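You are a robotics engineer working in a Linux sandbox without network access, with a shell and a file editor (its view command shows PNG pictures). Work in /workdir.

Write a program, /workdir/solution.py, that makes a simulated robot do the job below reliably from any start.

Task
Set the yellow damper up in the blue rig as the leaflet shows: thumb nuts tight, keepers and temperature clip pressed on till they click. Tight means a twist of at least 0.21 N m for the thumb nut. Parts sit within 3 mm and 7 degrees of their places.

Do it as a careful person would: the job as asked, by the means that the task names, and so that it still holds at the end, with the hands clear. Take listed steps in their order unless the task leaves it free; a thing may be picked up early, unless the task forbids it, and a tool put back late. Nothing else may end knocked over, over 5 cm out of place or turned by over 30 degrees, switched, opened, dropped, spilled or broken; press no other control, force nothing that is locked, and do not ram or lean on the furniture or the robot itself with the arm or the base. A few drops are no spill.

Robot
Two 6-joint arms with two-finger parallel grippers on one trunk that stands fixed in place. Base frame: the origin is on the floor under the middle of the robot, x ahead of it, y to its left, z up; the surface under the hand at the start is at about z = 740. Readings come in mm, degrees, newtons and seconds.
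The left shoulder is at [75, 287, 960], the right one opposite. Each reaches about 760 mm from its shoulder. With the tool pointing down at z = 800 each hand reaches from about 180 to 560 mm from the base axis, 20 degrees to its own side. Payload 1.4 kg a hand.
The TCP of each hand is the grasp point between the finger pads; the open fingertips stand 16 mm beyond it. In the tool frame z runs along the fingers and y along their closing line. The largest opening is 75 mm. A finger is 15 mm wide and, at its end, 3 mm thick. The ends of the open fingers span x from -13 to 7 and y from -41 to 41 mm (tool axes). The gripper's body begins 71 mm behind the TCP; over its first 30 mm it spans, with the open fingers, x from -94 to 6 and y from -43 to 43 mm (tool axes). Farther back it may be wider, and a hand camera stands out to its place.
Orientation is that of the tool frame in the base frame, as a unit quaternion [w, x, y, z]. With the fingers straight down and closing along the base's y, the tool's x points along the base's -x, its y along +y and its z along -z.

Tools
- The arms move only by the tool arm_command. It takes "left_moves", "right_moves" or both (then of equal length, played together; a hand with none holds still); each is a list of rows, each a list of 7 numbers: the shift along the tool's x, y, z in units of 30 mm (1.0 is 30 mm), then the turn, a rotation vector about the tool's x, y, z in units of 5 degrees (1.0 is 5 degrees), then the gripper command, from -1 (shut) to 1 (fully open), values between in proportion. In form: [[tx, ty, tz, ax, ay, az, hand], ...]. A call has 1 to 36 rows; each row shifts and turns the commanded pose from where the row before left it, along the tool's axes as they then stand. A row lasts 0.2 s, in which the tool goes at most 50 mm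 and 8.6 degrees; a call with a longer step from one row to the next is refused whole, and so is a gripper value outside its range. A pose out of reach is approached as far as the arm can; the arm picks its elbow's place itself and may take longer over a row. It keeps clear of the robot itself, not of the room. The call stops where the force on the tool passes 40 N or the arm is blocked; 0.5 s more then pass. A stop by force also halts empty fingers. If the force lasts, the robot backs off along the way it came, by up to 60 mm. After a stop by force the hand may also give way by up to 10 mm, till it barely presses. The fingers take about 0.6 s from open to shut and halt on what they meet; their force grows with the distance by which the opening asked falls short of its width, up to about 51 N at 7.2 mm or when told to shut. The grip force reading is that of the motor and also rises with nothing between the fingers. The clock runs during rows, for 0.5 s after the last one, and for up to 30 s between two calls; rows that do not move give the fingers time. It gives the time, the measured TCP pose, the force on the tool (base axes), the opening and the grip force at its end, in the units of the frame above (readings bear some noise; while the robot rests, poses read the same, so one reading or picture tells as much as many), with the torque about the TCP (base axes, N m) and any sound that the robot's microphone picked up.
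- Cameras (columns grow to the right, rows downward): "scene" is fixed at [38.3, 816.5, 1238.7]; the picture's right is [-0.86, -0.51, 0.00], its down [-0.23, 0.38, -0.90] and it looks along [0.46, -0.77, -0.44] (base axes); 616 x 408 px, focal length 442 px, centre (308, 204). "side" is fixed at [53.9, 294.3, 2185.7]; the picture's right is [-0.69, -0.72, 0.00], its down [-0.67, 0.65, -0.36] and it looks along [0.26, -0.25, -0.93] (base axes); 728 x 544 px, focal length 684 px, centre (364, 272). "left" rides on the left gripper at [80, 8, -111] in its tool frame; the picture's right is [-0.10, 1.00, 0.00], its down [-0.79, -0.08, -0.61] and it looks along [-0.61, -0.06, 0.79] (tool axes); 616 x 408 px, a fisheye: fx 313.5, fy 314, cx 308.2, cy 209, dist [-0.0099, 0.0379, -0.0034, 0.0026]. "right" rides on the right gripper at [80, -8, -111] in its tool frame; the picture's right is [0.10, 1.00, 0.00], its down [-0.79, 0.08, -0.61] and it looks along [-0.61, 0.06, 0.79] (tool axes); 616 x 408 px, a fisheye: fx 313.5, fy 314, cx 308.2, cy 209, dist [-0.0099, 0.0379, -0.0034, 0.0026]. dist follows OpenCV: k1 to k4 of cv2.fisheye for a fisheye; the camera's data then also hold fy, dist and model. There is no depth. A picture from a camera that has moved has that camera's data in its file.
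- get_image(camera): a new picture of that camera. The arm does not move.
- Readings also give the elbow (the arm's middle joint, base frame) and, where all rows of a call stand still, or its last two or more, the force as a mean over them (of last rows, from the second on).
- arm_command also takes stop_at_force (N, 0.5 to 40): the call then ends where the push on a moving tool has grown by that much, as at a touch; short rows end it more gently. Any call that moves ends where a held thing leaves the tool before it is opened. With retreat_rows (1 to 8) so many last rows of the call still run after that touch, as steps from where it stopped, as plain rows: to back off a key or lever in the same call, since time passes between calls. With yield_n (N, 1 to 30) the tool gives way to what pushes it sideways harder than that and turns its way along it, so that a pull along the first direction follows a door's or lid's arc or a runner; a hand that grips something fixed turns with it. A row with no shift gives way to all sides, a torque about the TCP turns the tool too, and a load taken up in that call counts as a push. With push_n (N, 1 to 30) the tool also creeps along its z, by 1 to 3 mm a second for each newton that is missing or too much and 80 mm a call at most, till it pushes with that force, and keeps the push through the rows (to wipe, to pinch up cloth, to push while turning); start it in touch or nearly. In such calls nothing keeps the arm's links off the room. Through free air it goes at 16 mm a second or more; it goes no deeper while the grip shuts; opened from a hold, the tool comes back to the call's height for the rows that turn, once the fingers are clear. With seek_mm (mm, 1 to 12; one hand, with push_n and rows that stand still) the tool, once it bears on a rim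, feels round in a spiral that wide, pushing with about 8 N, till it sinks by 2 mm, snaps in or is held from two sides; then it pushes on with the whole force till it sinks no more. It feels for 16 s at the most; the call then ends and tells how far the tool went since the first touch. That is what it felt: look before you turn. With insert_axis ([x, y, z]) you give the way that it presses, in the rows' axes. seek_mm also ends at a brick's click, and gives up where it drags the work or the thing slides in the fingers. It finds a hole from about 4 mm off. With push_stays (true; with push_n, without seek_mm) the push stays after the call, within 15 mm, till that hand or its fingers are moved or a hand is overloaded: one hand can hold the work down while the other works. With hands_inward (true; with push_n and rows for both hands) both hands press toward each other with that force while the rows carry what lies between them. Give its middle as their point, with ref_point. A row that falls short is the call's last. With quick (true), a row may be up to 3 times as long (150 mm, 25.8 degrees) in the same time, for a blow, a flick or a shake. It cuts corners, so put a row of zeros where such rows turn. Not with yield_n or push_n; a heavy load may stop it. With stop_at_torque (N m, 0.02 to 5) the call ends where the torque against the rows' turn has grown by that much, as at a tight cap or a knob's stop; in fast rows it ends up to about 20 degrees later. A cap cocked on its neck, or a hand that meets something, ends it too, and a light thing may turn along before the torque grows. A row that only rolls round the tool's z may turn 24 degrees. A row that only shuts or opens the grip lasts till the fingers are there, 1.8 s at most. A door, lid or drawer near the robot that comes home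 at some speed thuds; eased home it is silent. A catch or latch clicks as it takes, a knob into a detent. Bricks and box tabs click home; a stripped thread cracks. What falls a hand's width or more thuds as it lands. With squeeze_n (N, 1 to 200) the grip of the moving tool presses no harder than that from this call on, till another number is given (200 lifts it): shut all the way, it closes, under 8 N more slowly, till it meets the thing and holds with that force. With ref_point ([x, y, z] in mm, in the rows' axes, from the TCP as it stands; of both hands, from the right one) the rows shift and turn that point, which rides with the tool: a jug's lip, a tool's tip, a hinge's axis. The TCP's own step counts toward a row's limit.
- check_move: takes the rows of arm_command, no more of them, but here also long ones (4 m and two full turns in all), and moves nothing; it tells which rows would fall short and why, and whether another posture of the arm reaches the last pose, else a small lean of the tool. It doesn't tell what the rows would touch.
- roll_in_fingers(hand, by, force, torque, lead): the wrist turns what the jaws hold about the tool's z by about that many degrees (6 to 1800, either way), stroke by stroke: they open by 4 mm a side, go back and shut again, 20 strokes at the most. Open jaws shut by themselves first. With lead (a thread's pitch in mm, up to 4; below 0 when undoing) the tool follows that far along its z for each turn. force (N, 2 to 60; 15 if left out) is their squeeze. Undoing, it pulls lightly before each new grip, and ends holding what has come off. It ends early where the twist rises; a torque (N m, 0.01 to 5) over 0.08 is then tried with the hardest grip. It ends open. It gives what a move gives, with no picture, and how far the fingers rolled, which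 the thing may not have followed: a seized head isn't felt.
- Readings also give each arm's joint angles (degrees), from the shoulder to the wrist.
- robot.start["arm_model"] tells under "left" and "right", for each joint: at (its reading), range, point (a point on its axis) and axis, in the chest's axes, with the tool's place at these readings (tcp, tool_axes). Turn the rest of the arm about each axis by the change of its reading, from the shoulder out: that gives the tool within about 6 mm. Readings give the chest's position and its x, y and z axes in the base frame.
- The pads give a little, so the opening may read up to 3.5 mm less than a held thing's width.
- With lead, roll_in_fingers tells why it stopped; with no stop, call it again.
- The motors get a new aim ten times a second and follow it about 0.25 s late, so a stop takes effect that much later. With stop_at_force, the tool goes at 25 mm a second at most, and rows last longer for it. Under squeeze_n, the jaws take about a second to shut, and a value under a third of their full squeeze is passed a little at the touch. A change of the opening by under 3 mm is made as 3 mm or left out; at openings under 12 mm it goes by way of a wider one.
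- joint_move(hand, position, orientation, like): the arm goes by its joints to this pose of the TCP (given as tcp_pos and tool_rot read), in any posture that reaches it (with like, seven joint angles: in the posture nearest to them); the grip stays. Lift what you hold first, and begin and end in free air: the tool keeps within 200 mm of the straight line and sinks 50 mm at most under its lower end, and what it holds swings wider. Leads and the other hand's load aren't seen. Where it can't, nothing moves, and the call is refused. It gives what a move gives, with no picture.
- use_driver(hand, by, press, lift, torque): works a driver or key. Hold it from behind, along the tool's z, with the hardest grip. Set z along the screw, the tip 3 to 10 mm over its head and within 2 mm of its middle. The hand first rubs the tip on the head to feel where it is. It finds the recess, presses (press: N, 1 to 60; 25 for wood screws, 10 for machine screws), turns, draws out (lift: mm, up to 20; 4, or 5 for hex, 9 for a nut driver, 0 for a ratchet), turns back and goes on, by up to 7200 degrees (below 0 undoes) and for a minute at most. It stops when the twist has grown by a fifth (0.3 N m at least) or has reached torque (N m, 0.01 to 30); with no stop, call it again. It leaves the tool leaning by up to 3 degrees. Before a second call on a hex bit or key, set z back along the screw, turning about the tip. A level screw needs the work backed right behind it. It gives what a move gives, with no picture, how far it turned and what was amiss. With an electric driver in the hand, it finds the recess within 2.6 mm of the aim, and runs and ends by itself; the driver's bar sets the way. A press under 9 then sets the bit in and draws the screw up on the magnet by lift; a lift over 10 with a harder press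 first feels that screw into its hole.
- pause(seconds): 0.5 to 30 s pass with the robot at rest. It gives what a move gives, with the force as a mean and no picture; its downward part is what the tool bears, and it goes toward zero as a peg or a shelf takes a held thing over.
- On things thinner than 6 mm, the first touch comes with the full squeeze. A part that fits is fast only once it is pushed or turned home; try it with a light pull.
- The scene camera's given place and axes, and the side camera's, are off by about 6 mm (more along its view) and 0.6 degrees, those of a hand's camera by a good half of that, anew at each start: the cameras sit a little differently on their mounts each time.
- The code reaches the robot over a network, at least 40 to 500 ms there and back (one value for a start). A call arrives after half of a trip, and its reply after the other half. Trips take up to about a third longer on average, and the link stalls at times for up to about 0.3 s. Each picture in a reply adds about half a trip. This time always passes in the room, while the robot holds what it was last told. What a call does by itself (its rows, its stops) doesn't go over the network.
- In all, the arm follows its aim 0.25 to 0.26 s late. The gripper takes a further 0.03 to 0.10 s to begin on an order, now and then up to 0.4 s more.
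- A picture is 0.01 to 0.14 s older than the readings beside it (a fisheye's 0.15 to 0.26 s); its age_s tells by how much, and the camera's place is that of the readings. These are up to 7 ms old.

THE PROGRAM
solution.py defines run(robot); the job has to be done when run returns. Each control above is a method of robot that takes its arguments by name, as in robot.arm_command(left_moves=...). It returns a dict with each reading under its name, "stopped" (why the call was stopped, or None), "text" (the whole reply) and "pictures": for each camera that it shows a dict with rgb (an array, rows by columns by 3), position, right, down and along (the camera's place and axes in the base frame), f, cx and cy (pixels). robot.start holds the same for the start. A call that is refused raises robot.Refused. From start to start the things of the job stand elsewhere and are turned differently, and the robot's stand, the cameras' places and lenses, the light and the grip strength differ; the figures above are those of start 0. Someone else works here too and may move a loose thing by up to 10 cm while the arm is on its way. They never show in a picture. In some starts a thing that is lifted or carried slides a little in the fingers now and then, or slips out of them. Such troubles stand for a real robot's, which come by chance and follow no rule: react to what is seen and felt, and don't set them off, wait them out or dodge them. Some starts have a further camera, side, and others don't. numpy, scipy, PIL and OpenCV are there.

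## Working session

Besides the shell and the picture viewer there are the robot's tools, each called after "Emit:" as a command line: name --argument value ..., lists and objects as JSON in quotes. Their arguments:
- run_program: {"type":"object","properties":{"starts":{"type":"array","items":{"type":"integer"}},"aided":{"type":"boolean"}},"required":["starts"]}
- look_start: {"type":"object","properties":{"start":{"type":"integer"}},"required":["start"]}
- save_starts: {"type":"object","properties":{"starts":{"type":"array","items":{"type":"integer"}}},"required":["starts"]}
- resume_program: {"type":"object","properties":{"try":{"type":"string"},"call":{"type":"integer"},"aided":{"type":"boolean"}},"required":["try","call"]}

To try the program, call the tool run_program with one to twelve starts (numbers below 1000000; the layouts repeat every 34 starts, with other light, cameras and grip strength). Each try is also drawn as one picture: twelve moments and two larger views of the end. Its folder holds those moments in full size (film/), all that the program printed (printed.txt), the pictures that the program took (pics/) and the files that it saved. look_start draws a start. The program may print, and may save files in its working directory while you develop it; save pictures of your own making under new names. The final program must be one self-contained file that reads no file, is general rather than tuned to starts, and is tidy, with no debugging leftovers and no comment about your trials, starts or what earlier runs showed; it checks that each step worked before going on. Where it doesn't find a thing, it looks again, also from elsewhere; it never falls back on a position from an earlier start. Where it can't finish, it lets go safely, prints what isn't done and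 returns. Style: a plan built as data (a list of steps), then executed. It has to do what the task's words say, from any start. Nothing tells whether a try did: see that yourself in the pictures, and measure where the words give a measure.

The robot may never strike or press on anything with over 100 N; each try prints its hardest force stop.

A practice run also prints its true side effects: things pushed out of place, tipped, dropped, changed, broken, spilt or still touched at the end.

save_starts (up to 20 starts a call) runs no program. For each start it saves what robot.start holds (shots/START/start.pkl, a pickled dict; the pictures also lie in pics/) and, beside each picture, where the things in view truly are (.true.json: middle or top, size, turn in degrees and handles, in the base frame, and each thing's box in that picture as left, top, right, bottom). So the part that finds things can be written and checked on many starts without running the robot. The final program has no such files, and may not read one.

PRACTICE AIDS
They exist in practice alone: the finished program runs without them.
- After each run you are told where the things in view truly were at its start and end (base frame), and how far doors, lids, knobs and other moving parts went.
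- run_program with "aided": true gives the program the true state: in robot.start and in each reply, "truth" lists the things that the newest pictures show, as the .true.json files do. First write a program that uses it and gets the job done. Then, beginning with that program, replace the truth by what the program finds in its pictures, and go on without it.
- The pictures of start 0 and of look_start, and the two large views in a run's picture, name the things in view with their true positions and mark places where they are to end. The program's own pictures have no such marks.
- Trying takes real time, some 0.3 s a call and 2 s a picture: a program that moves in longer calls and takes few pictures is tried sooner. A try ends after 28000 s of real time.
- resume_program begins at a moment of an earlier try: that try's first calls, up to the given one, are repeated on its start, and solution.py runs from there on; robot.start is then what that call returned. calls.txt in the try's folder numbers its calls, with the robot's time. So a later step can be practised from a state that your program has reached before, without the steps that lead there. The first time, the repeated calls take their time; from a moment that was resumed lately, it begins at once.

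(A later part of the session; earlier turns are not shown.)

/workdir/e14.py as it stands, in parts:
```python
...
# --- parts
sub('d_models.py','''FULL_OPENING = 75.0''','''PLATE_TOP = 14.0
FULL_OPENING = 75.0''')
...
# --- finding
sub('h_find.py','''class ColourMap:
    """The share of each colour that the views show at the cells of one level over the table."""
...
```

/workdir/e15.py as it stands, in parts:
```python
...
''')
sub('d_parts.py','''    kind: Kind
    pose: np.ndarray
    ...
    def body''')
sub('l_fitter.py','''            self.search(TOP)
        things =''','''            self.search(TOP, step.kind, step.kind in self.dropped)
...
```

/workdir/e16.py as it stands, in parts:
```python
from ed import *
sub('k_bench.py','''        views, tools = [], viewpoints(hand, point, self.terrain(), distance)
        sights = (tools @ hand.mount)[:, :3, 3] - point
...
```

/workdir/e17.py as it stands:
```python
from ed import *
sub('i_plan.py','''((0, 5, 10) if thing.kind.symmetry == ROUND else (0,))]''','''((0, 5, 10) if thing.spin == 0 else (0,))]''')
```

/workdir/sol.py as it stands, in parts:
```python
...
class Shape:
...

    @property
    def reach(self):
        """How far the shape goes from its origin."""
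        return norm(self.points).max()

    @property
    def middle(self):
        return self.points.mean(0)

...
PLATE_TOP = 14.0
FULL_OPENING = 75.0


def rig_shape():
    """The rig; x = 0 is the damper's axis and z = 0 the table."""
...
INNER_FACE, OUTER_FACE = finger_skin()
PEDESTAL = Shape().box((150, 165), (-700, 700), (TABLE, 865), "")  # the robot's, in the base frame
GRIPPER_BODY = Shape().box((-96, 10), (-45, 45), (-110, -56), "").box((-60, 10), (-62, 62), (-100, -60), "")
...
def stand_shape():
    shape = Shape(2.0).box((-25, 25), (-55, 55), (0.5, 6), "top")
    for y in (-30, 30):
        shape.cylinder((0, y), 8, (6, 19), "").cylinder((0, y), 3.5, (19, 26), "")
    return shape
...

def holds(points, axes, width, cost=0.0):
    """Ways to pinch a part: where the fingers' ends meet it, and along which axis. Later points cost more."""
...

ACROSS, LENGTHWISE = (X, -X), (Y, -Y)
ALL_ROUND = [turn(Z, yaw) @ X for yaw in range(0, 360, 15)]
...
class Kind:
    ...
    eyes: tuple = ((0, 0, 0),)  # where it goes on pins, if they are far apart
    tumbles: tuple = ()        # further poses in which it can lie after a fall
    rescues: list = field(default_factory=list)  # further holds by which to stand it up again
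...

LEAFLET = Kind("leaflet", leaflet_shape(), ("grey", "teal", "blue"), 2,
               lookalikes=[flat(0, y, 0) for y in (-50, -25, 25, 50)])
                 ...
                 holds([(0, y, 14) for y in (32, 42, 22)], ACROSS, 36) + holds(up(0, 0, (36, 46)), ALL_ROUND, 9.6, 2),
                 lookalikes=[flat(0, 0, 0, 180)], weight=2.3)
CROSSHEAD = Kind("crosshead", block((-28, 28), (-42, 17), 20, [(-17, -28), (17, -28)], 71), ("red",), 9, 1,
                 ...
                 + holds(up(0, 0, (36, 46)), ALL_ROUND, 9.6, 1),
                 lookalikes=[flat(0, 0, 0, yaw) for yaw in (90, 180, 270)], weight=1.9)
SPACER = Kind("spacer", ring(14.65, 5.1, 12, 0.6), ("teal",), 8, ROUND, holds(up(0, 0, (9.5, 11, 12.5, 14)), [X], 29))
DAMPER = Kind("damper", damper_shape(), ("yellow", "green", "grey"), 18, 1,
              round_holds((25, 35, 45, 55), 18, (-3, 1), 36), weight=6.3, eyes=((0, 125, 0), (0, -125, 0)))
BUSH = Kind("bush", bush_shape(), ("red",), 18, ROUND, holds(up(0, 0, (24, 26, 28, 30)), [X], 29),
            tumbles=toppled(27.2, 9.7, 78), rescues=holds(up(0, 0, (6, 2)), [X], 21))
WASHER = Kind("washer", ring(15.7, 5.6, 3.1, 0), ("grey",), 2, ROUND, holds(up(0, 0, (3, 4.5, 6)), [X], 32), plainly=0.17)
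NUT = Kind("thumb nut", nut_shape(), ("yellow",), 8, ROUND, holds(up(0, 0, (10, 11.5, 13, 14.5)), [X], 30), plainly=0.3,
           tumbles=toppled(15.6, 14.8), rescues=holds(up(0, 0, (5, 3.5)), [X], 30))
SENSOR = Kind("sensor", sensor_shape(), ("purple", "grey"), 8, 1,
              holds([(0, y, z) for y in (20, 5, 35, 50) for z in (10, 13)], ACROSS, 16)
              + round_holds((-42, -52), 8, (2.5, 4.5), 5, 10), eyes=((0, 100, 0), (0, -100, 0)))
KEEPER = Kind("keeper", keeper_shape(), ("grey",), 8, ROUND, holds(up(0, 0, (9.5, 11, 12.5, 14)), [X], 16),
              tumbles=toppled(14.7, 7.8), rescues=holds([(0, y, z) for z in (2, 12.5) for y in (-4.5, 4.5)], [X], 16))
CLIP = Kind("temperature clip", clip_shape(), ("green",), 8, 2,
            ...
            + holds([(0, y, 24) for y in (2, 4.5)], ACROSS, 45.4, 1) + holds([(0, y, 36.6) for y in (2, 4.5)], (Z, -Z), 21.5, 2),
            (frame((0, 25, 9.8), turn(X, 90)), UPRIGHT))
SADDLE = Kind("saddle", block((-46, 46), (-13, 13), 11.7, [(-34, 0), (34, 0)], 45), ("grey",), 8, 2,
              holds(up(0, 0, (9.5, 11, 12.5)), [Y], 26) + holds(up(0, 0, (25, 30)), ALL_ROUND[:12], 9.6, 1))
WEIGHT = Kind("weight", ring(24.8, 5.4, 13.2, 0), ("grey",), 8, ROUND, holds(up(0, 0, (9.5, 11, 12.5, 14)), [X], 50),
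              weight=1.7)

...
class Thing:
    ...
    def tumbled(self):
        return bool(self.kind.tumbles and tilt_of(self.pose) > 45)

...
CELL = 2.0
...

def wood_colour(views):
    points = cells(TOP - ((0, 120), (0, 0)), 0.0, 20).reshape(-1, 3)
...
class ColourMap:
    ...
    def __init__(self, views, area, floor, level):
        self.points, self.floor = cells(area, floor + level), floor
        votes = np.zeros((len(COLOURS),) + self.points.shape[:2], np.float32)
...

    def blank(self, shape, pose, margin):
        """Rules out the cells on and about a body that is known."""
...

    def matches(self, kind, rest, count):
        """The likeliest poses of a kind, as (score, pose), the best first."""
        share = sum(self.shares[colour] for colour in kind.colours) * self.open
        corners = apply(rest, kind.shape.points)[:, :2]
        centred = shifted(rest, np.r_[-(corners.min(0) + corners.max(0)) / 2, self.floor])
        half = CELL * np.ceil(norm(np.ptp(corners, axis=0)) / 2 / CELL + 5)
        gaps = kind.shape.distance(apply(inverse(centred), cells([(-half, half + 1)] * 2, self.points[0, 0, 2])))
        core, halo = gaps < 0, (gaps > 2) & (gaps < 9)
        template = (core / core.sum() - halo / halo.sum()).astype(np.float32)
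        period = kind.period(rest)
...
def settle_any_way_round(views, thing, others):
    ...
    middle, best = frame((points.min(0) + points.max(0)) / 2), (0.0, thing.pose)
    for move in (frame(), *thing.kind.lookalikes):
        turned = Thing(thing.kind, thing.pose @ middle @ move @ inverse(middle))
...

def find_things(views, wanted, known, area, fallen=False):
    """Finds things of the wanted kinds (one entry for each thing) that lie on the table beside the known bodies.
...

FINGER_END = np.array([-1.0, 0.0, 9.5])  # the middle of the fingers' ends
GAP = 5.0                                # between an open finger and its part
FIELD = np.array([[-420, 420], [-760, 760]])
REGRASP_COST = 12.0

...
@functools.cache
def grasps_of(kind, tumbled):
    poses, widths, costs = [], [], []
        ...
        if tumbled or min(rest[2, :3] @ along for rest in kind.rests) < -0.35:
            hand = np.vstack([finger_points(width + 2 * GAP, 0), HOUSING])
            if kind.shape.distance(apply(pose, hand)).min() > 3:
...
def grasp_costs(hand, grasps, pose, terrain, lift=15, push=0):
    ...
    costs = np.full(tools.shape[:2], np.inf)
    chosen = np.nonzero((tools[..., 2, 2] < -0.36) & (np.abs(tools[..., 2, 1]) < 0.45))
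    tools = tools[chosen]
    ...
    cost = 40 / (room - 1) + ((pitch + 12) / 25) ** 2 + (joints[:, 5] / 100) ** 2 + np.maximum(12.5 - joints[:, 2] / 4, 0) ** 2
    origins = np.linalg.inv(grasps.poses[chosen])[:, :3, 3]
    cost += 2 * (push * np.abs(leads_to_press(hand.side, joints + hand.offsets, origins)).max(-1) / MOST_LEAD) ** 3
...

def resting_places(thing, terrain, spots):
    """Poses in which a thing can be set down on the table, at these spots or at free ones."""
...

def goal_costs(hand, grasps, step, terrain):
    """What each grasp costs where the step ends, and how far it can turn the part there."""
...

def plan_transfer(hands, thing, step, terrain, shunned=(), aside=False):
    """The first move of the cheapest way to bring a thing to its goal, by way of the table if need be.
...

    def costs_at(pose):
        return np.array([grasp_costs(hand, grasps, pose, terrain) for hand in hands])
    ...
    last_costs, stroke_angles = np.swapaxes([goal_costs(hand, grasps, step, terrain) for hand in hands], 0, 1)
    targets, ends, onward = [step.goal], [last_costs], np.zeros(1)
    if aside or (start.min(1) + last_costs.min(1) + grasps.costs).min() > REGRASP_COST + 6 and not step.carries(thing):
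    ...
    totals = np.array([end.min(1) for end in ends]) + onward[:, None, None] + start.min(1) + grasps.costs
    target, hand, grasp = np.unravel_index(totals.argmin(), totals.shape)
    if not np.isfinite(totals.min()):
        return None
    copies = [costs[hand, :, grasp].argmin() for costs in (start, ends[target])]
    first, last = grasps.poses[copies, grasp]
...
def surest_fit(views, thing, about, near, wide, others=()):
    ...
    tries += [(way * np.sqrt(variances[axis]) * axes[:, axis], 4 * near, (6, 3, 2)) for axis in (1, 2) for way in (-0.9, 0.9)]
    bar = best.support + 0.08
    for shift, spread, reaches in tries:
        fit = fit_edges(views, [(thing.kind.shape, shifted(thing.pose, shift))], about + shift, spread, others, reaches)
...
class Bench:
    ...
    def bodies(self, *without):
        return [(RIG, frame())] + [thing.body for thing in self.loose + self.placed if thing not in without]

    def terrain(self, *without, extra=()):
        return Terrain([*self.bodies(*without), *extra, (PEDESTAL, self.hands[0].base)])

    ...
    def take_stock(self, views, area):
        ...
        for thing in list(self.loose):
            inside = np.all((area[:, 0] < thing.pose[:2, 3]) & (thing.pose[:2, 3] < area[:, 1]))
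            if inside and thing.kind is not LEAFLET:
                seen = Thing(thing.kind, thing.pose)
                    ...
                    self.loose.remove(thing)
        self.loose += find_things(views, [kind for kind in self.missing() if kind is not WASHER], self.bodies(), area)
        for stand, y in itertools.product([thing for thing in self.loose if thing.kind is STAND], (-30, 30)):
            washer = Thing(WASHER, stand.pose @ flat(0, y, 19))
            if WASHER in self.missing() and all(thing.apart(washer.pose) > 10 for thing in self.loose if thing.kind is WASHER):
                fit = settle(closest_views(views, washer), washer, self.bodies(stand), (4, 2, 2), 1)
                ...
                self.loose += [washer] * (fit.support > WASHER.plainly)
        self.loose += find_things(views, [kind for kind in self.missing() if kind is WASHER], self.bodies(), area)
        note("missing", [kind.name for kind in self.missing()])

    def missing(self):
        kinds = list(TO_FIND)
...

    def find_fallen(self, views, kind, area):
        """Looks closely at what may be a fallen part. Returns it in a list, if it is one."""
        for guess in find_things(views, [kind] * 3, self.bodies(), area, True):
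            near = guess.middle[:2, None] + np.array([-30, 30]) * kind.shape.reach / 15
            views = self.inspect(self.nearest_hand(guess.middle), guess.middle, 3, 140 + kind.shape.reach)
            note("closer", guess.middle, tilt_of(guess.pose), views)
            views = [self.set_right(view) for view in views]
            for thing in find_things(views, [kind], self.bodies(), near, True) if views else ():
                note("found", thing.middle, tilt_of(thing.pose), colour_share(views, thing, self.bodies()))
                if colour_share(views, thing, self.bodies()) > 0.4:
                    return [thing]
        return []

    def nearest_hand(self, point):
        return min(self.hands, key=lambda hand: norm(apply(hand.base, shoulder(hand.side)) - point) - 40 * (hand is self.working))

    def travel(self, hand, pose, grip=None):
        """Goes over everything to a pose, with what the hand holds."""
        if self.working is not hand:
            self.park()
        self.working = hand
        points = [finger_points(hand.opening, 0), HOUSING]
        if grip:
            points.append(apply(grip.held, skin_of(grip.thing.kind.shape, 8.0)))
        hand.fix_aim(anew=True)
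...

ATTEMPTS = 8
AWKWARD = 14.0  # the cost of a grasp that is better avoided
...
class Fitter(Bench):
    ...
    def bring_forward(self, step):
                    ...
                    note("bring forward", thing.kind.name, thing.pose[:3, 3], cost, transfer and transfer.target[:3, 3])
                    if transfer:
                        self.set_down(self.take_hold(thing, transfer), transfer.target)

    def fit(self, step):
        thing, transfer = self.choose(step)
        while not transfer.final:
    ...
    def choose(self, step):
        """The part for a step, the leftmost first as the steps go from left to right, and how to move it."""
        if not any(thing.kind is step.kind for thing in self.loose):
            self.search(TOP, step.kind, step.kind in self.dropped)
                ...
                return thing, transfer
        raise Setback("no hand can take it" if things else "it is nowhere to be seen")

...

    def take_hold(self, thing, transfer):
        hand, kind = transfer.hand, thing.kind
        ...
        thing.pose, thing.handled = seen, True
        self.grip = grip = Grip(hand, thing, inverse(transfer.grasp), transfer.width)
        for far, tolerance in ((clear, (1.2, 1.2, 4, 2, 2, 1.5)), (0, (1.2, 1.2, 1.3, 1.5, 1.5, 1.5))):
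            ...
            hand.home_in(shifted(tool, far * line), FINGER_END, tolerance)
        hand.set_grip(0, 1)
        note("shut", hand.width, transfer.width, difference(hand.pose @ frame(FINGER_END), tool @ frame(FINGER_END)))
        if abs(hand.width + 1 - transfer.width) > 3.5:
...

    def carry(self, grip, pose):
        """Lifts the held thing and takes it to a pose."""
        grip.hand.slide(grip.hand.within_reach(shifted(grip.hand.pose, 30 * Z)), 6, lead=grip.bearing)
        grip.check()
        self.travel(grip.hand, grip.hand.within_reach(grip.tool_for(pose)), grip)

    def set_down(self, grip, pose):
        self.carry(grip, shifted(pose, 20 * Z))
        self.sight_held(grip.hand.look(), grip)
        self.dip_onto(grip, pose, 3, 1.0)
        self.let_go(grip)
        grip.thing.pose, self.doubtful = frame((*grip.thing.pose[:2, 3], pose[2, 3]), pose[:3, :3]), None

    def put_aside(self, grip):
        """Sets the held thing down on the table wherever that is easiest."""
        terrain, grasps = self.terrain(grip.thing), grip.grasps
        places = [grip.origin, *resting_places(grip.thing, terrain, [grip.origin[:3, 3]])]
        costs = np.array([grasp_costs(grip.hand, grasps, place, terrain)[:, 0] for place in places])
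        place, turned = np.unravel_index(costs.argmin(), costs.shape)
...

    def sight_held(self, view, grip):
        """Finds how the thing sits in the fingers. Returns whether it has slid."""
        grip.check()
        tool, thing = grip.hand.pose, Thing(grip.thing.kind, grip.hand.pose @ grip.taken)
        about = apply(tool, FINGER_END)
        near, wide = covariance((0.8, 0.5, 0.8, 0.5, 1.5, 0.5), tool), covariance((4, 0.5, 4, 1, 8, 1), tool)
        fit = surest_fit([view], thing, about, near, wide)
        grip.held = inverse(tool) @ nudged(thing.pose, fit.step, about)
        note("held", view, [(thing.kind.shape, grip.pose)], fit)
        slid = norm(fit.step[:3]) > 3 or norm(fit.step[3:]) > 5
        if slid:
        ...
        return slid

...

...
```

View /workdir/v/a.png

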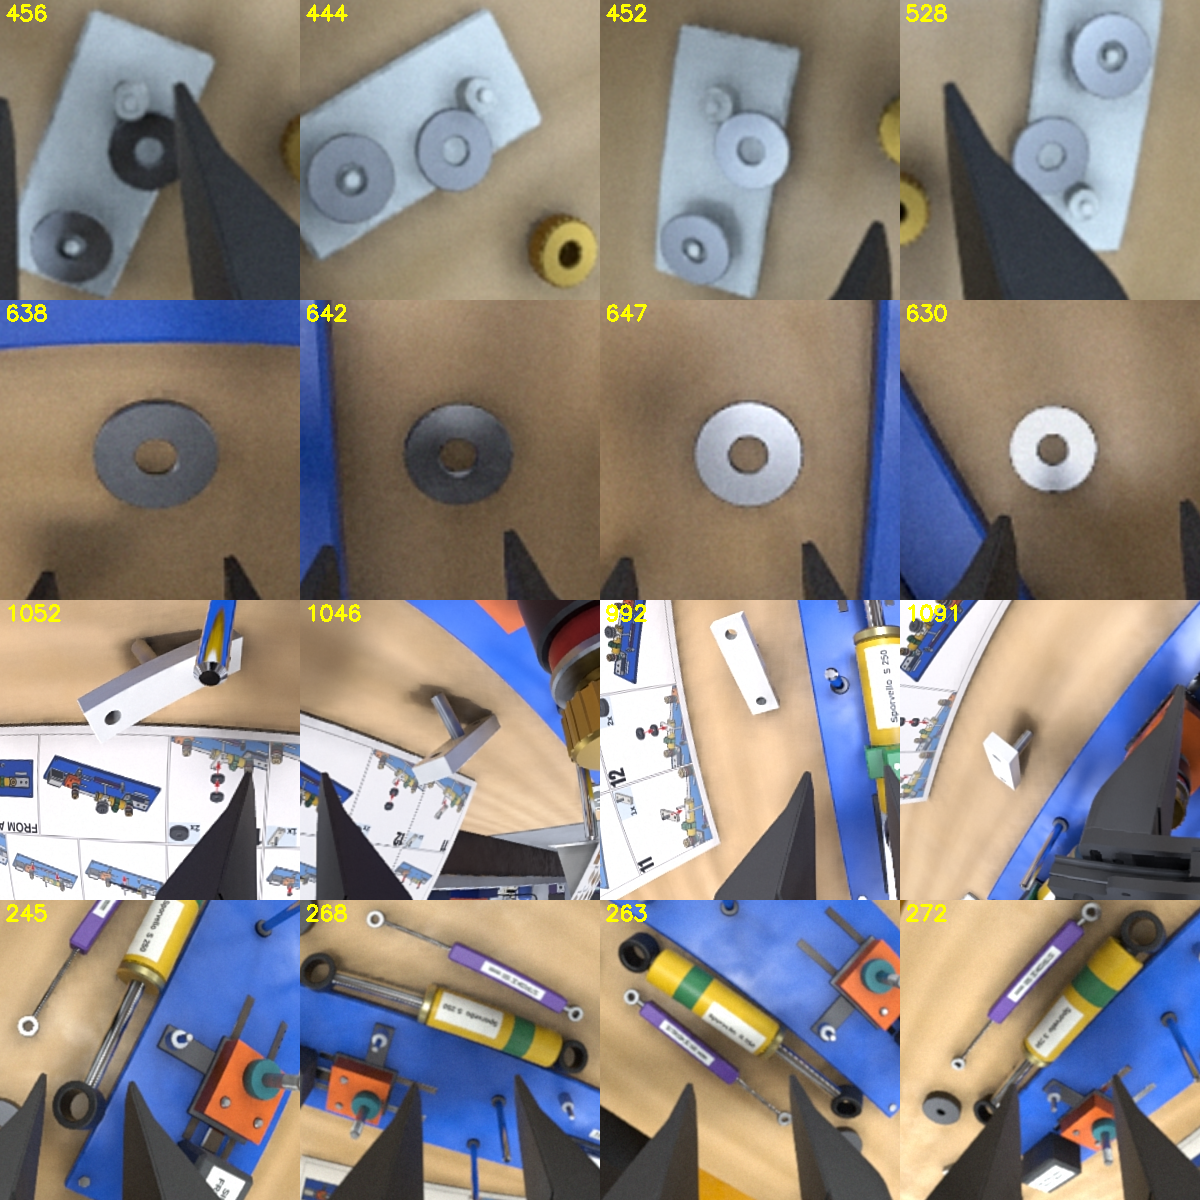

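```bash
cd /workdir; cat > e1.py <<'E'
from ed import *
# models
sub('i_plan.py','''FINGER_END = np.array([-1.0, 0.0, 9.5])  # the middle of the fingers' ends
GAP = 5.0                                # between an open finger and its part
''','''GAP = 5.0  # between an open finger and its part
''')
sub('d_models.py','''FULL_OPENING = 75.0
''','''FULL_OPENING = 75.0
FINGER_END = np.array([-1.0, 0.0, 9.5])  # the middle of the fingers' ends
FINGER_CORNERS = ((-7, 0, 17), (5, 0, 17))
''')
sub('d_models.py','(TABLE, 865), "")','(TABLE, 865), "top")')
sub('d_parts.py','''Shape(2.0).box((-25, 25), (-55, 55), (0.5, 6), "top")
    for y in (-30, 30):
        shape.cylinder((0, y), 8, (6, 19), "")''','''Shape(2.0).box((-25, 25), (-55, 55), (0.5, 7.5), "top")
    for y in (-30, 30):
        shape.cylinder((0, y), 7.5, (7.5, 19), "")''')
between('d_parts.py','def holds(','ACROSS, LENGTHWISE','''def holds(points, axes, width, cost=0.0, spot=FINGER_END):
    """Ways to pinch a part: where a spot of the fingers meets it, and along which axis. Later points cost more."""
    return [(np.array(point, float), axis, width, cost + 0.25 * rank, np.array(spot, float))
            for rank, point in enumerate(points) for axis in axes]


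def round_holds(ys, z, rises, width, cost=0.0, most=24):
    """Ways to pinch a round bar that lies along y at a height z, also with the hand rolled about it."""
    return [hold for roll in range(-most, most + 1, 8) for hold in holds(
        [(0, y, z) + rise * turn(Y, roll) @ Z for y in ys for rise in rises],
        [turn(Y, roll) @ axis for axis in ACROSS], width, cost + min(abs(roll) / 8, 3))]


def up(x, y, heights):
    return [(x, y, z) for z in heights]


def lying(shape, rotation):
    """The pose in which a shape, so turned, touches the table about the origin."""
    points = skin_of(shape, 1.0) @ rotation.T
    return frame(-np.r_[points[:, :2].mean(0), points[:, 2].min()], rotation)


''')
between('d_parts.py','    tumbles: tuple = ()','LEAFLET = Kind','''    topples: tuple = ()        # the turns (axis, degrees) after which it can come to rest when it falls
    rescues: list = field(default_factory=list)  # further holds by which to pick it up then

    @functools.cached_property
    def tumbles(self):
        return tuple(lying(self.shape, turn(*topple)) for topple in self.topples)

    def period(self, rest):
        """After how many degrees about the upright it lies the same again."""
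        return 360 / self.symmetry if abs(rest[2, 2]) > 0.98 else 360


''')
sub('d_parts.py','''lookalikes=[flat(0, 0, 0, 180)], weight=2.3)''','''lookalikes=[flat(0, 0, 0, 180)], weight=2.3, topples=((Y, 90), (Y, -90), (X, -146)))''')
sub('d_parts.py','''for yaw in (90, 180, 270)], weight=1.9)''','''for yaw in (90, 180, 270)], weight=1.9,
                 topples=((Y, 90), (Y, -90), (X, 90), (X, -90), (X, 126)))''')
sub('d_parts.py','''(9.5, 11, 12.5, 14)), [X], 29))
DAMPER''','''(9.5, 11, 12.5, 14)), [X], 29),
              topples=((X, 90),), rescues=holds(up(0, 0, (6,)), [X], 29))
DAMPER''')
sub('d_parts.py','''eyes=((0, 125, 0), (0, -125, 0)))''','''eyes=((0, 125, 0), (0, -125, 0)),
              topples=((Y, 30), (Y, -30), (Y, 90), (Y, -90)), rescues=round_holds((30, 50), 18, (0, 4), 36, 1, 128))''')
sub('d_parts.py','tumbles=toppled(27.2, 9.7, 78)','topples=((X, 180), (X, 78))')
sub('d_parts.py','''[X], 32), plainly=0.17)''','''[X], 32), plainly=0.17,
              rescues=[hold for corner in FINGER_CORNERS for hold in holds(up(0, 0, (1.6, 2.3)), [X], 32, 3, corner)])''')
sub('d_parts.py','tumbles=toppled(15.6, 14.8)','topples=((X, 180), (X, 90))')
sub('d_parts.py','''eyes=((0, 100, 0), (0, -100, 0)))''','''eyes=((0, 100, 0), (0, -100, 0)),
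              topples=((Y, 90), (Y, -90), (Y, 180)), rescues=round_holds((-34,), 8, (3, 5), 5, 10, 176))''')
sub('d_parts.py','tumbles=toppled(14.7, 7.8)','topples=((X, 180), (X, 90))')
sub('d_parts.py','''(frame((0, 25, 9.8), turn(X, 90)), UPRIGHT))''','''(frame((0, 25, 9.8), turn(X, 90)), UPRIGHT), topples=((Y, 90), (X, 180)),
            rescues=holds([(x, 0, 22) for x in (-20, 20)], [Y], 19.2))''')
sub('d_parts.py','''ALL_ROUND[:12], 9.6, 1))''','''ALL_ROUND[:12], 9.6, 1),
              topples=((X, 90), (Y, 141)), rescues=holds([(x, 0, 5) for x in (0, -20, 20)], [Y], 26))''')
sub('d_parts.py','''              weight=1.7)''','''              weight=1.7, topples=((X, 90),), rescues=holds(up(0, 0, (6,)), [X], 50))''')
between('d_parts.py','''        return bool(self.kind.tumbles and''','''    @property
    def spin''','''        """Whether it lies otherwise than in one of its rests."""
        return all(abs(self.pose[2, 2] - rest[2, 2]) > 0.3 or norm(np.abs(self.pose[2]) [:3] - np.abs(rest[2, :3])) > 0.2
                   for rest in self.kind.rests)

'''.replace('np.abs(self.pose[2]) [:3]','np.abs(self.pose[2, :3])'))
# planner
sub('i_plan.py','REGRASP_COST = 12.0','REGRASP_COST, TIPPING_COST = 12.0, 60.0')
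between('i_plan.py','def grasps_of','            hand = np.vstack([finger_points(width','''def grasps_of(kind, rescue):
    poses, widths, costs = [], [], []
    for (point, axis, width, cost, spot), swing in itertools.product(kind.holds + kind.rescues * rescue, range(0, 360, 5)):
        along = turn(axis, swing) @ np.cross(axis, np.cross(axis, Y if abs(axis[2]) > 0.9 else Z))
        along /= norm(along)
        pose = frame(point, np.c_[np.cross(axis, along), axis, along]) @ frame(-spot)
        if rescue or min(rest[2, :3] @ along for rest in kind.rests) < -0.35:
''')
sub('i_plan.py','(np.abs(tools[..., 2, 1]) < 0.45))','(np.abs(tools[..., 2, 1]) < 0.62))')
sub('i_plan.py','''    origins = np.linalg''','''    cost += 30 * np.maximum(np.abs(tools[:, 2, 1]) - 0.42, 0)
    origins = np.linalg''')
between('i_plan.py','def resting_places','def goal_costs','''def resting_places(thing, rests, terrain, spots):
    """Poses in which a thing can be set down on the table in one of these rests, at these spots or at free ones."""
    skin = skin_of(thing.kind.shape, 4.0)
    spots = [spot * (1, 1, 0) for spot in spots] + terrain.free_spots(min(thing.kind.shape.reach, 25) + 10, 8)
    for spot, rest in itertools.product(spots, rests):
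        for yaw in np.arange(0, thing.kind.period(rest), 15 if len(rests) < 3 else 30):
            pose = flat(*spot, yaw) @ rest
            points = apply(pose, skin)
            if terrain.within(8)[terrain.index(points)].max() < 1 and points[:, 0].min() > TOP[0, 0] + 15:
                yield pose


def tippings(thing):
    """A tumbled thing turned part of the way up, just over the table: let go so, it falls the rest of the way."""
    axis = np.cross(thing.pose[:3, 2], Z)
    axis = axis / norm(axis) if norm(axis) > 0.3 else thing.pose[:3, 1]
    return [shifted(lying(thing.kind.shape, turn(axis, degrees) @ thing.pose[:3, :3]), 3 * Z)
            for degrees in (78, 66, 54) if degrees < tilt_of(thing.pose) + 10]


''')
between('i_plan.py','def plan_transfer','    def costs_at','''def plan_transfer(hands, thing, step, terrain, shunned=(), aside=False, rescue=False):
    """The first move of the cheapest way to bring a thing to its goal, by way of the table if need be.
    shunned: (hand, tool pose) of grasps that have failed. aside: it has to go to a free place first.
    rescue: it may be held in any way at all."""
    grasps = grasps_of(thing.kind, rescue or thing.tumbled)

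''')
between('i_plan.py','    targets, ends, onward = [step.goal]','    target, hand, grasp = np.unravel','''    targets, ends, onward = [step.goal], [last_costs.min(1)], np.zeros(1)
    if aside or (start.min(1) + ends[0] + grasps.costs).min() > REGRASP_COST + 6 and not step.carries(thing):
        spots = [] if aside else [thing.middle if thing.tumbled else thing.pose[:3, 3]]
        targets += resting_places(thing, thing.kind.rests, terrain, spots)
        ends += [costs_at(target).min(1) for target in targets[1:]]
        best, onward = np.array(ends), np.r_[0, np.full(len(targets) - 1, np.inf)]
        for _ in range(3):
            by_grasp = (best + onward[:, None, None]).min(0) + grasps.costs
            onward[1:] = REGRASP_COST + (best[1:] + by_grasp).min((1, 2), initial=np.inf)
        if thing.tumbled and (best + onward[:, None, None] + start.min(1)).min() > TIPPING_COST:
            tips = list(resting_places(thing, tippings(thing), terrain, spots))
            targets, ends = targets + tips, ends + [costs_at(tip).min(1) for tip in tips]
            onward = np.r_[onward, [TIPPING_COST + tilt_of(tip) / 2 for tip in tips]]
    onward[0] = np.inf if aside else 0
    totals = np.array(ends) + onward[:, None, None] + start.min(1) + grasps.costs
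''')
sub('i_plan.py','for costs in (start, ends[target])]','for costs in (start, costs_at(targets[target]) if target else last_costs)]')
# finding
between('h_find.py','    def matches','        core, halo','''    def matches(self, kind, rest, count):
        """The likeliest poses of a kind, as (score, pose), the best first."""
        share = sum(self.shares[colour] for colour in kind.colours) * self.open
        corners = apply(rest, kind.shape.points)
        centred = shifted(rest, np.r_[-(corners.min(0) + corners.max(0))[:2] / 2, self.floor])
        half = CELL * np.ceil(norm(np.ptp(corners[:, :2], axis=0)) / 2 / CELL + 5)
        levels = self.floor + np.arange(0, corners[:, 2].max(), 3) if Thing(kind, rest).tumbled else [self.points[0, 0, 2]]
        gaps = np.min([kind.shape.distance(apply(inverse(centred), cells([(-half, half + 1)] * 2, z))) for z in levels], 0)
''')
sub('h_find.py','''    for move in (frame(), *thing.kind.lookalikes):''','''    for move in (frame(), *thing.kind.lookalikes * (not thing.tumbled)):''')
between('h_find.py','def find_things',None,'''def settle_leaning(views, thing, others):
    """Fits a thing that may lean on something, and keeps that pose if it is clearly better. Returns the support."""
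    level = settle(views, thing, others, (4, 2, 2), 2).support
    extent = np.ptp(thing.kind.shape.points, axis=0) / 2
    spread = np.r_[3, 3, 3, 200 / np.maximum(np.roll(extent, 1), np.roll(extent, 2))]
    fit = fit_edges(views, [thing.body], thing.middle, covariance(spread, thing.pose), others, (10, 6, 4, 2, 2))
    if fit.support < level + 0.08:
        return level
    thing.pose = nudged(thing.pose, fit.step, thing.middle)
    return fit.support


class Seeker:
    """Seeks things in an area that views show, beside the bodies that are known."""

    def __init__(self, views, area, known):
        self.views, self.area, self.known, self.maps = views, area, list(known), {}

    def colour_map(self, floor, level):
        if (floor, level) not in self.maps:
            self.maps[floor, level] = ColourMap(self.views, self.area, floor, level)
        self.maps[floor, level].rule_out(self.known)
        return self.maps[floor, level]

    def candidates(self, kind, matches, least_support):
        """The things that fit the views near these (score, pose), the likeliest first."""
        ranked = []
        for score, pose in matches:
            thing = Thing(kind, pose)
            support = settle_any_way_round(closest_views(self.views, thing), thing, self.known)
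            if support > least_support and score > 0.35:
                ranked.append((support * np.sqrt(score), thing))
                note("candidate", kind.name, thing.middle, tilt_of(thing.pose), yaw_of(thing.pose), float(score), support)
        return [thing for _, thing in sorted(ranked, key=lambda pair: -pair[0])]

    def resting(self, wanted):
        """Finds things of the wanted kinds (one entry for each thing) that rest on the table, the plainest first."""
        found, missing = [], list(wanted)
        for least_support in (0.45, 0.38, 0.3):
            for kind in list(dict.fromkeys(missing)):
                colour_map = self.colour_map(0.0, kind.level)
                matches = [match for rest in kind.rests for match in colour_map.matches(kind, rest, missing.count(kind) + 4)]
                for thing in self.candidates(kind, matches, least_support):
                    if kind in missing and not any(thing.overlaps(other) for other in found):
                        found.append(thing), missing.remove(kind), self.known.append(thing.body)
        return found

    def fallen(self, kind, perches):
        """What may be a part that lies any way up on the table or the rig's plate, or at one of the perches."""
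        matches = [(0.6, pose) for pose in perches if is_inside(self.area, pose)]
        for floor, rest in itertools.product((0.0, PLATE_TOP), kind.rests + kind.tumbles):
            level = 6 * round(apply(rest, kind.shape.middle)[2] / 6) if Thing(kind, rest).tumbled else kind.level
            matches += self.colour_map(floor, level).matches(kind, rest, 4)
        return self.candidates(kind, matches, 0.25)


''')
between('h_find.py','    def blank(','    def matches','''    def rule_out(self, bodies):
        """Rules out the cells on and about the bodies that are known."""
        for shape, pose in bodies[self.ruled_out:]:
            shape, margin = BEHIND_LEAFLET if shape is LEAFLET.shape else shape, 0 if shape is RIG else 3
            near = norm(self.points[..., :2] - pose[:2, 3]) < shape.reach + margin
            local = apply(inverse(pose), self.points[near] * (1, 1, 0))
            self.open[near] *= np.min([shape.distance(local + (self.floor + z) * pose[2, :3]) for z in (2, 10, 18)], 0) > margin
        self.ruled_out = len(bodies)

''')
sub('h_find.py','self.points, self.floor = cells(area, floor + level), floor','self.points, self.floor, self.ruled_out = cells(area, floor + level), floor, 0')
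sub('h_find.py','''def wood_colour''','''def is_inside(area, pose):
    return np.all((area[:, 0] < pose[:2, 3]) & (pose[:2, 3] < area[:, 1]))


def wood_colour''')
# bench
sub('k_bench.py','bar = best.support + 0.08\n','bar = best.support + 0.07 + 4 / max(best.count, 20)\n')
sub('k_bench.py','''        return [(RIG, frame())] + [thing.body for thing in self.loose + self.placed if thing not in without]''','''        things = [thing for thing in self.loose + self.placed if thing not in without]
        return [(RIG, frame()), (PEDESTAL, self.hands[0].base), *(thing.body for thing in things)]''')
sub('k_bench.py','[*self.bodies(*without), *extra, (PEDESTAL, self.hands[0].base)]','[*self.bodies(*without), *extra]')
sub('k_bench.py','''            inside = np.all((area[:, 0] < thing.pose[:2, 3]) & (thing.pose[:2, 3] < area[:, 1]))
            if inside and''','''            if is_inside(area, thing.pose) and''')
between('k_bench.py','        self.loose += find_things(views, [kind for kind in self.missing() if kind is not WASHER]','            if WASHER in self.missing() and all','''        self.loose += Seeker(views, area, self.bodies()).resting([kind for kind in self.missing() if kind is not WASHER])
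        for stand, y in itertools.product(self.loose_ones(STAND), (-30, 30)):
            washer = Thing(WASHER, stand.pose @ flat(0, y, 19))
''')
sub('k_bench.py','for thing in self.loose if thing.kind is WASHER):','for thing in self.loose_ones(WASHER)):')
sub('k_bench.py','''        self.loose += find_things(views, [kind for kind in self.missing() if kind is WASHER], self.bodies(), area)
''','')
sub('k_bench.py','''    def missing(self):''','''    def loose_ones(self, kind):
        return [thing for thing in self.loose if thing.kind is kind]

    def missing(self):''')
between('k_bench.py','    def find_fallen','    def nearest_hand','''    def find_fallen(self, views, kind, area):
        """Looks closely at what may be a fallen part. Returns it in a list, if it is one."""
        spots = [(0, -30, 19), (0, 30, 19), *cells([(-24, 25), (-54, 55)], 8.0, 12).reshape(-1, 3)]
        perches, tried = [stand.pose @ flat(*spot) for stand in self.loose_ones(STAND) for spot in spots if kind is WASHER], []
        for guess in Seeker(views, area, self.bodies()).fallen(kind, perches):
            if len(tried) < 4 and all(norm(guess.middle - place) > 25 for place in tried):
                tried.append(guess.middle)
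                views = self.inspect(self.nearest_hand(guess.middle), guess.middle, 3, 140 + kind.shape.reach)
                note("closer", guess.middle, tilt_of(guess.pose), len(views))
                near = guess.middle[:2, None] + np.array([-30, 30]) * kind.shape.reach / 15
                thing = views and self.make_out([self.set_right(view) for view in views], kind, near, perches)
                if thing:
                    return [thing]
        return []

    def make_out(self, views, kind, area, perches):
        """The fallen part that close views show in an area, if there is one."""
        others = self.bodies()
        things = Seeker(views, area, others).fallen(kind, perches)[:6]
        supports = [settle_leaning(views, thing, others) * (colour_share(views, thing, others) > 0.4) for thing in things]
        note("made out", [(thing.middle, round(tilt_of(thing.pose)), round(support, 2)) for thing, support in zip(things, supports)])
        return things[np.argmax(supports)] if max(supports, default=0) > 0.38 else None

''')
# fitter
sub('l_fitter.py','ATTEMPTS = 8','ATTEMPTS = 10')
sub('l_fitter.py','''    @property
    def grasps(self):''','''    @property
    def give(self):
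        """How far the thing could slide down and still be held."""
        pinch, skin = apply(self.hand.pose, FINGER_END), apply(self.pose, skin_of(self.thing.kind.shape, 2.0))
        return (skin - pinch)[norm((skin - pinch)[:, :2]) < 12, 2].max(initial=0) + 4

    @property
    def grasps(self):''')
sub('k_bench.py','''            points.append(apply(grip.held, skin_of(grip.thing.kind.shape, 8.0)))''','''            skin = apply(grip.held, skin_of(grip.thing.kind.shape, 8.0))
            points += [skin, skin - max(grip.give - 12, 0) * hand.pose[2, :3]]''')
sub('l_fitter.py','''            self.set_down(self.take_hold(thing, transfer), transfer.target)
            thing, transfer = self.choose(step)''','''            self.set_down(self.take_hold(thing, transfer), transfer.target)
            if thing.tumbled:
                raise Setback("it had to be tipped over")
            thing, transfer = self.choose(step)''')
between('l_fitter.py','        if not any(thing.kind is step.kind','            if transfer:\n                note("=="','''        if not self.loose_ones(step.kind):
            self.search(TOP, step.kind, step.kind in self.dropped)
        things = sorted(self.loose_ones(step.kind), key=lambda thing: (not step.carries(thing), thing.tumbled, -thing.pose[1, 3]))
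        for rescue, thing in itertools.product((False, True), things):
            transfer = plan_transfer(self.hands, thing, step, self.terrain(thing), self.shunned, rescue=rescue)
''')
sub('l_fitter.py','''        raise Setback("no hand can take it" if things''','''        self.doubtful = things[0] if things else None
        raise Setback("no hand can take it" if things''')
between('l_fitter.py','    def take_hold','        self.grip = grip = Grip','''    def sight_loose(self, thing, hand, over):
        """Finds a thing's exact pose, from the pose over it or else from where it shows better."""
        near, wide = covariance((0.8, 0.8, 0.6, 0, 0, thing.spin)), covariance((5, 5, 0.6, 0, 0, 4 * thing.spin))
        for elsewhere in (False, True):
            for view in self.inspect(hand, thing.middle) if elsewhere else [hand.look()]:
                if elsewhere:
                    self.travel(hand, over)
                fit = surest_fit([view], thing, thing.pose[:3, 3], near, wide, self.bodies(thing))
                seen = nudged(thing.pose, fit.step)
                hidden = view.hidden(apply(thing.pose, thing.kind.shape.points), self.bodies(thing), 1.5).mean()
                note("pick look", view, [(thing.kind.shape, seen)], fit, hidden)
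                if fit.support > 0.5 and thing.apart(seen) > 8:
                    thing.pose, self.doubtful = seen, None
                    raise Setback("it has shifted")
                if fit.support > thing.kind.plainly and thing.apart(seen) <= 8 and (elsewhere or hidden < 0.5):
                    return seen
        raise Setback("it isn't where it was")

    def take_hold(self, thing, transfer):
        hand, self.doubtful = transfer.hand, thing
        hand.opening = min(transfer.width + 2 * GAP, FULL_OPENING)
        line, clear = approach(thing, transfer)
        over = hand.within_reach(shifted(thing.pose @ transfer.grasp, (clear + 16) * line))
        self.shunned.append((hand, over))
        self.travel(hand, over)
        seen = self.sight_loose(thing, hand, over)
        thing.pose, thing.handled, tool = seen, True, seen @ transfer.grasp
''')
sub('l_fitter.py','''        hand.set_grip(0, 1)
        note("shut"''','''        if thing.kind is WASHER and apply(transfer.grasp, FINGER_END)[2] > 6.5:
            hand.dip(FINGER_END, apply(tool, FINGER_END)[2] - 4)  # flat on a top, it is pinched with the fingertips on that
        hand.set_grip(0, 1)
        note("shut"''')
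between('l_fitter.py','    def carry(','    def put_aside','''    def carry(self, grip, pose):
        """Lifts the held thing and takes it to well over a pose."""
        hand, height = grip.hand, max(grip.give + 4, 20)
        hand.slide(hand.within_reach(shifted(hand.pose, 30 * Z)), 6, lead=grip.bearing)
        grip.check()
        self.travel(hand, hand.within_reach(grip.tool_for(shifted(pose, height * Z))), grip)

    def set_down(self, grip, pose):
        self.carry(grip, pose)
        try:
            self.sight_held(grip.hand.look(), grip)
            self.dip_onto(grip, pose, 3, 1.0)
        finally:
            self.let_go(grip)
        grip.thing.pose = frame((*grip.thing.pose[:2, 3], pose[2, 3]), pose[:3, :3])
        self.doubtful = grip.thing if grip.thing.tumbled else None

''')
sub('l_fitter.py','resting_places(grip.thing, terrain, [grip.origin[:3, 3]])','resting_places(grip.thing, grip.thing.kind.rests, terrain, [grip.origin[:3, 3]])')
between('l_fitter.py','    def sight_held','    def sight_base','''    def sight_held(self, view, grip):
        """Finds how the thing sits in the fingers. Returns whether it is made out there."""
        grip.check()
        tool, kind = grip.hand.pose, grip.thing.kind
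        pose, about = tool @ grip.taken, apply(tool, FINGER_END)
        near, wide = covariance((0.8, 0.5, 0.8, 0.5, 1.5, 0.5), tool), covariance((4, 0.5, 4, 1, 8, 1), tool)
        fit = surest_fit([view], Thing(kind, pose), about, near, wide)
        if fit.support < 0.25:
            slides = [nudged(pose, np.r_[-fall * Z, swing * tool[:3, 1]], about)
                      for fall in np.arange(0, grip.give + 8, 6) for swing in range(-45, 46, 15)]
            fits = [(fit_edges([view], [(kind.shape, slid)], about, wide), slid) for slid in slides]
            fit, pose = max([(fit, pose), *(pair for pair in fits if pair[0].support > 0.4 and pair[0].count > 30)],
                            key=lambda pair: pair[0].support)
        grip.held = inverse(tool) @ nudged(pose, fit.step, about)
        note("held", view, [(kind.shape, grip.pose)], fit)
        change = difference(grip.held, grip.taken)
        if norm(apply(grip.held @ inverse(grip.taken), FINGER_END) - FINGER_END) > 3 or norm(change[3:]) > 5:
            grip.taken = grip.held
        return fit.support > 0.18

''')
sub('l_fitter.py','''        view = grip.hand.look()
        if self.sight_held(view, grip):
''','''        view, taken = grip.hand.look(), grip.taken
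        if not self.sight_held(view, grip):
            raise Setback("it isn't to be made out in the fingers")
        if grip.taken is not taken:
''')
sub('l_fitter.py','self.carry(grip, shifted(target, (lift + 20) * Z))','self.carry(grip, shifted(target, lift * Z))')
sub('l_fitter.py','''        before = difference(grip.pose, pose)
        sunk = pose[2, 3] - hand.dip(point, pose[2, 3] - depth)
        note("dip", before[:3] + before[2] * line, before[2:], "->", difference(grip.pose, pose)[:3], hand.force)
        return sunk''','''        note("over", difference(grip.pose, pose), line)
        return pose[2, 3] - hand.dip(point, pose[2, 3] - depth)''')
sub('l_fitter.py','''            entered = sunk > 4''','''            note("dipped", sunk, difference(grip.pose, goal), hand.force)
            entered = sunk > 4''')
E
python e1.py && ./build.sh && python -c "import sol"; grep -n "lookalikes\|find_things" sol.py | cut -c1-150; cat src/g_calibrate.py | sed -n 60,123p
```

```text
513:    lookalikes: tuple = ()     # the moves about its middle after which its outline is about the same
530:               lookalikes=[flat(0, y, 0) for y in (-50, -25, 25, 50)])
534:                 lookalikes=[flat(0, 0, 0, 180)], weight=2.3, topples=((Y, 90), (Y, -90), (X, -146)))
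538:                 lookalikes=[flat(0, 0, 0, yaw) for yaw in (90, 180, 270)], weight=1.9,
1230:    for move in (frame(), *thing.kind.lookalikes * (not thing.tumbled)):

def calibrate(hands, views):
    """Fits the arms' errors to views of the rig, and makes the rig's frame the world's.
    Returns how many views showed the rig clearly."""
    for hand in hands:
        calibrate_mount(hand, [view for view in views if view.hand is hand])
    blues, outlines = zip(*map(plate_outline, views))
    rough = rough_rig_pose(views, blues)
    mounts = [hand.mount for hand in hands]
    mean = np.array([[0, 0, 0, 0, 0, 0], [0, 0.04, 0.02, 0.5, 0.7, 0.6],
                     [0, 0, 0, 0, 0, 0], [0, 0, 0, 0, -0.8, 0]])
    spread = np.array([[2, 2, 2, 2, 2, 2], [0, 0.03, 0.06, 0.15, 0.25, 0],
                       [0.5, 0.3, 0.5, 0.4, 0.4, 0.4], [1.2, 1.2, 1.0, 0.15, 0.25, 0]])

    def adopt(unknowns):
        for hand, mount, scaled in zip(hands, mounts, unknowns[3:].reshape(-1, *mean.shape)):
            hand.offsets, hand.sag, mount_step, base_step = mean + spread * scaled
            hand.mount = nudged(mount, mount_step, np.zeros(3))
            zeroed = frame((460, 300 * hand.side, 850), pointing())  # where the readings are truest
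            hand.base = frame(rotation=turn(base_step[3:], 1.0))
            error = hand.pose_at(backward(hand.side, zeroed))[:3, 3] - zeroed[:3, 3]
            hand.base = shifted(hand.base, base_step[:3] - error)
            own = [view for view in views if view.hand is hand]
            for view, pose in zip(own, hand.pose_at(np.array([view.links for view in own]))):
                view.pose = pose @ hand.mount
        return rough @ flat(50 * unknowns[0], 50 * unknowns[1], 0, 5 * unknowns[2])

    def outline_misses(unknowns, scale):
        back = inverse(adopt(unknowns))
        points = apply(back, np.vstack([on_level(view.pose[:3, 3], rays @ view.pose[:3, :3].T, TABLE + 9)
                                        for view, rays in zip(views, outlines)]))[:, :2]
        miss = np.maximum(PLATE[:, 0] - points, points - PLATE[:, 1]).max(1) / scale
        return np.r_[0.5 * miss / np.sqrt(1 + miss ** 2), unknowns]

    def edge_misses(unknowns, sightings):
        rig = adopt(unknowns)
        misses = [weight @ difference(seen @ inverse(view.pose) @ rig @ pivot, found @ pivot)
                  for view, seen, found, pivot, weight in sightings]
        return np.concatenate([miss / (1 + miss @ miss / 25) ** 0.25 for miss in misses] + [unknowns])

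    unknowns = np.zeros(3 + len(hands) * mean.size)
    for scale in (40, 12, 4):
        unknowns = least_squares(outline_misses, unknowns, args=(scale,), max_nfev=12).x
    for reaches in ((6, 3, 2), (3, 2)):
        rig, sightings = adopt(unknowns), []
        for view in views:
            eye = view.pose[:3, 3]
            fit = fit_edges([view], [(RIG, rig)], eye, (4, 4, 4, 1, 1, 1), reaches=reaches)
            if fit.count > 60 and fit.support > 0.35:
                found = nudged(rig, fit.step, eye)
                floor = np.diag([0.4, 0.4, 0.4, 0.08, 0.08, 0.08]) ** 2
                covariance = np.linalg.inv(fit.information + 1e-4 * np.eye(6)) + floor
                sightings.append((view, view.pose, found, inverse(found) @ frame(eye),
                                  np.linalg.cholesky(np.linalg.inv(covariance)).T))
        unknowns = least_squares(edge_misses, unknowns, args=(sightings,), max_nfev=12).x
    note('calibrated', len(sightings), float(np.sum(edge_misses(unknowns, sightings) ** 2)), unknowns)
    back = inverse(adopt(unknowns))
    for hand in hands:
        hand.base = back @ hand.base
    for view in views:
        view.pose = back @ view.pose
    return len(sightings)
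```

```bash
cd /workdir; (time python bm.py redo '045_*' > v/redo.txt 2>&1) 2> v/time.txt & cat > t_f2.py <<'E'
from fv import *
def pr(*a):
    if a[0] in('made out',): print('  ',*a)
sol.note=pr
for d,c,kind,n0,n1,P in (('045_start39',7,WASHER,438,470,(436,313,749)),('045_start45',8,WASHER,616,650,(558,216,741)),('045_start62',15,SADDLE,976,1100,(621,64,760)),('045_start43',4,DAMPER,237,274,(356,-28,758))):
    b=rest('runs/%s/c%d.pkl'%(d,c));o=np.r_[origin(b),740];V=pics(b,d,n0,n1);P=np.array(P)-o
    t=max(b.loose_ones(kind),key=lambda t:t.pose[1,3]);b.loose.remove(t)
    spots = [(0, -30, 19), (0, 30, 19), *cells([(-24, 25), (-54, 55)], 8.0, 12).reshape(-1, 3)]
    perches=[stand.pose @ flat(*spot) for stand in b.loose_ones(STAND) for spot in spots if kind is WASHER]
    area=np.clip(P[:2,None]+(-130,170),TOP[:,:1],TOP[:,1:]);t0=time.process_time()
    g=Seeker(V,area,b.bodies()).fallen(kind,perches)
    print(d,P,len(V),[(x.middle.round(),round(tilt_of(x.pose))) for x in g[:6]],'%.0fs'%(time.process_time()-t0));t0=time.process_time()
    V=[v for v in V if v.sees(P[None])[0]];V.sort(key=lambda v:norm(v.pose[:3,3]-P));V=[b.set_right(v) for v in V[:3]]
    x=b.make_out(V,kind,P[:2,None]+np.array([-30,30])*kind.shape.reach/15,perches)
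    print('  ->',x and (apply(x.pose,MID[kind.name]),tilt_of(x.pose)),'%.0fs'%(time.process_time()-t0))
    if x: pickle.dump(x.pose,open('v/fallen_%s.pkl'%d[-2:],'wb'))
E
python t_f2.py; wait; cat v/redo.txt v/time.txt
```

```text
045_start39 [-79.  335.2   9. ] 7 [(array([-79., 336.,  10.]), 0), (array([-79., 336.,  10.]), 0), (array([-79., 336.,  10.]), 0)] 4s
   made out [(array([-79.54, 335.81,  10.04]), 0, np.float64(0.5)), (array([-79.54, 335.81,  10.04]), 0, np.float64(0.5)), (array([-79.55, 335.81,  10.04]), 0, np.float64(0.5))]
  -> (array([-79.54, 335.81,   9.5 ]), np.float64(2.9575586669421963e-06)) 2s
045_start45 [ 93.  188.2   1. ] 7 [(array([ 94., 189.,   2.]), 0)] 1s
   made out [(array([ 92.69, 188.71,   2.04]), 0, np.float64(0.6))]
  -> (array([ 92.69, 188.71,   1.5 ]), np.float64(8.537736462515939e-07)) 0s
045_start62 [106.  -13.8  20. ] 28 [(array([106.,  -4.,  32.]), 141)] 3s
   made out [(array([105.36,  -4.63,  31.47]), 142, np.float64(0.59))]
  -> (array([105.69, -13.57,  20.01]), np.float64(142.02343661453403)) 2s
045_start43 [-109.   -55.8   18. ] 7 [(array([-109.,  -39.,   19.]), 30), (array([-109.,  -39.,   19.]), 30), (array([-108.,  -39.,   20.]), 0), (array([-107.,  -39.,   19.]), 30), (array([-108.,  -40.,   20.]), 0), (array([-110.,  -39.,   18.]), 90)] 7s
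   made out [(array([-109.62,  -38.76,   19.48]), 30, np.float64(0.54)), (array([-107.82,  -38.8 ,   19.48]), 30, np.float64(0.44)), (array([-109.59,  -38.75,   19.14]), 30, np.float64(0.54)), (array([-109.59,  -38.75,   19.16]), 30, np.float64(0.54)), (array([-110.45,  -38.89,   18.  ]), 90, np.float64(0.4)), (array([-105.99,  -38.68,   18.  ]), 90, np.float64(0.31))]
  -> (array([-108.28,  -56.35,   18.  ]), np.float64(30.000002064006193)) 11s
runs/045_start35 [415.  177.8] missing [] bad [] leaflet [(array([170.,   4.]), 1)]
runs/045_start37 [465.  177.8] missing [] bad [] leaflet [(array([185.,  23.]), 6)]
runs/045_start38 [465.   77.8] missing [] bad [] leaflet [(array([193.,  84.]), 3)]
runs/045_start39 [515.  -22.2] missing [] bad [] leaflet [(array([189., -79.]), -2)]
runs/045_start40 [565.  127.8] missing [] bad [] leaflet [(array([144., 135.]), -2)]
runs/045_start41 [465.   77.8] missing [] bad [] leaflet [(array([151.,  20.]), 3)]
runs/045_start42 [515.  127.8] missing [] bad [] leaflet [(array([143.,  84.]), 1)]
runs/045_start43 [465.   27.8] missing [] bad [] leaflet [(array([140.,  21.]), 7)]
runs/045_start44 [465.  -22.2] missing [] bad [] leaflet [(array([173., -77.]), -1)]
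runs/045_start45 [465.   27.8] missing [] bad [] leaflet [(array([190.,  63.]), 4)]
runs/045_start62 [515.   77.8] missing [] bad [] leaflet [(array([189., -53.]), 0)]
runs/045_start63 [465.   27.8] missing [] bad [] leaflet [(array([178.,   8.]), -8)]

real	3m32.796s
user	3m29.823s
sys	0m3.715s
```

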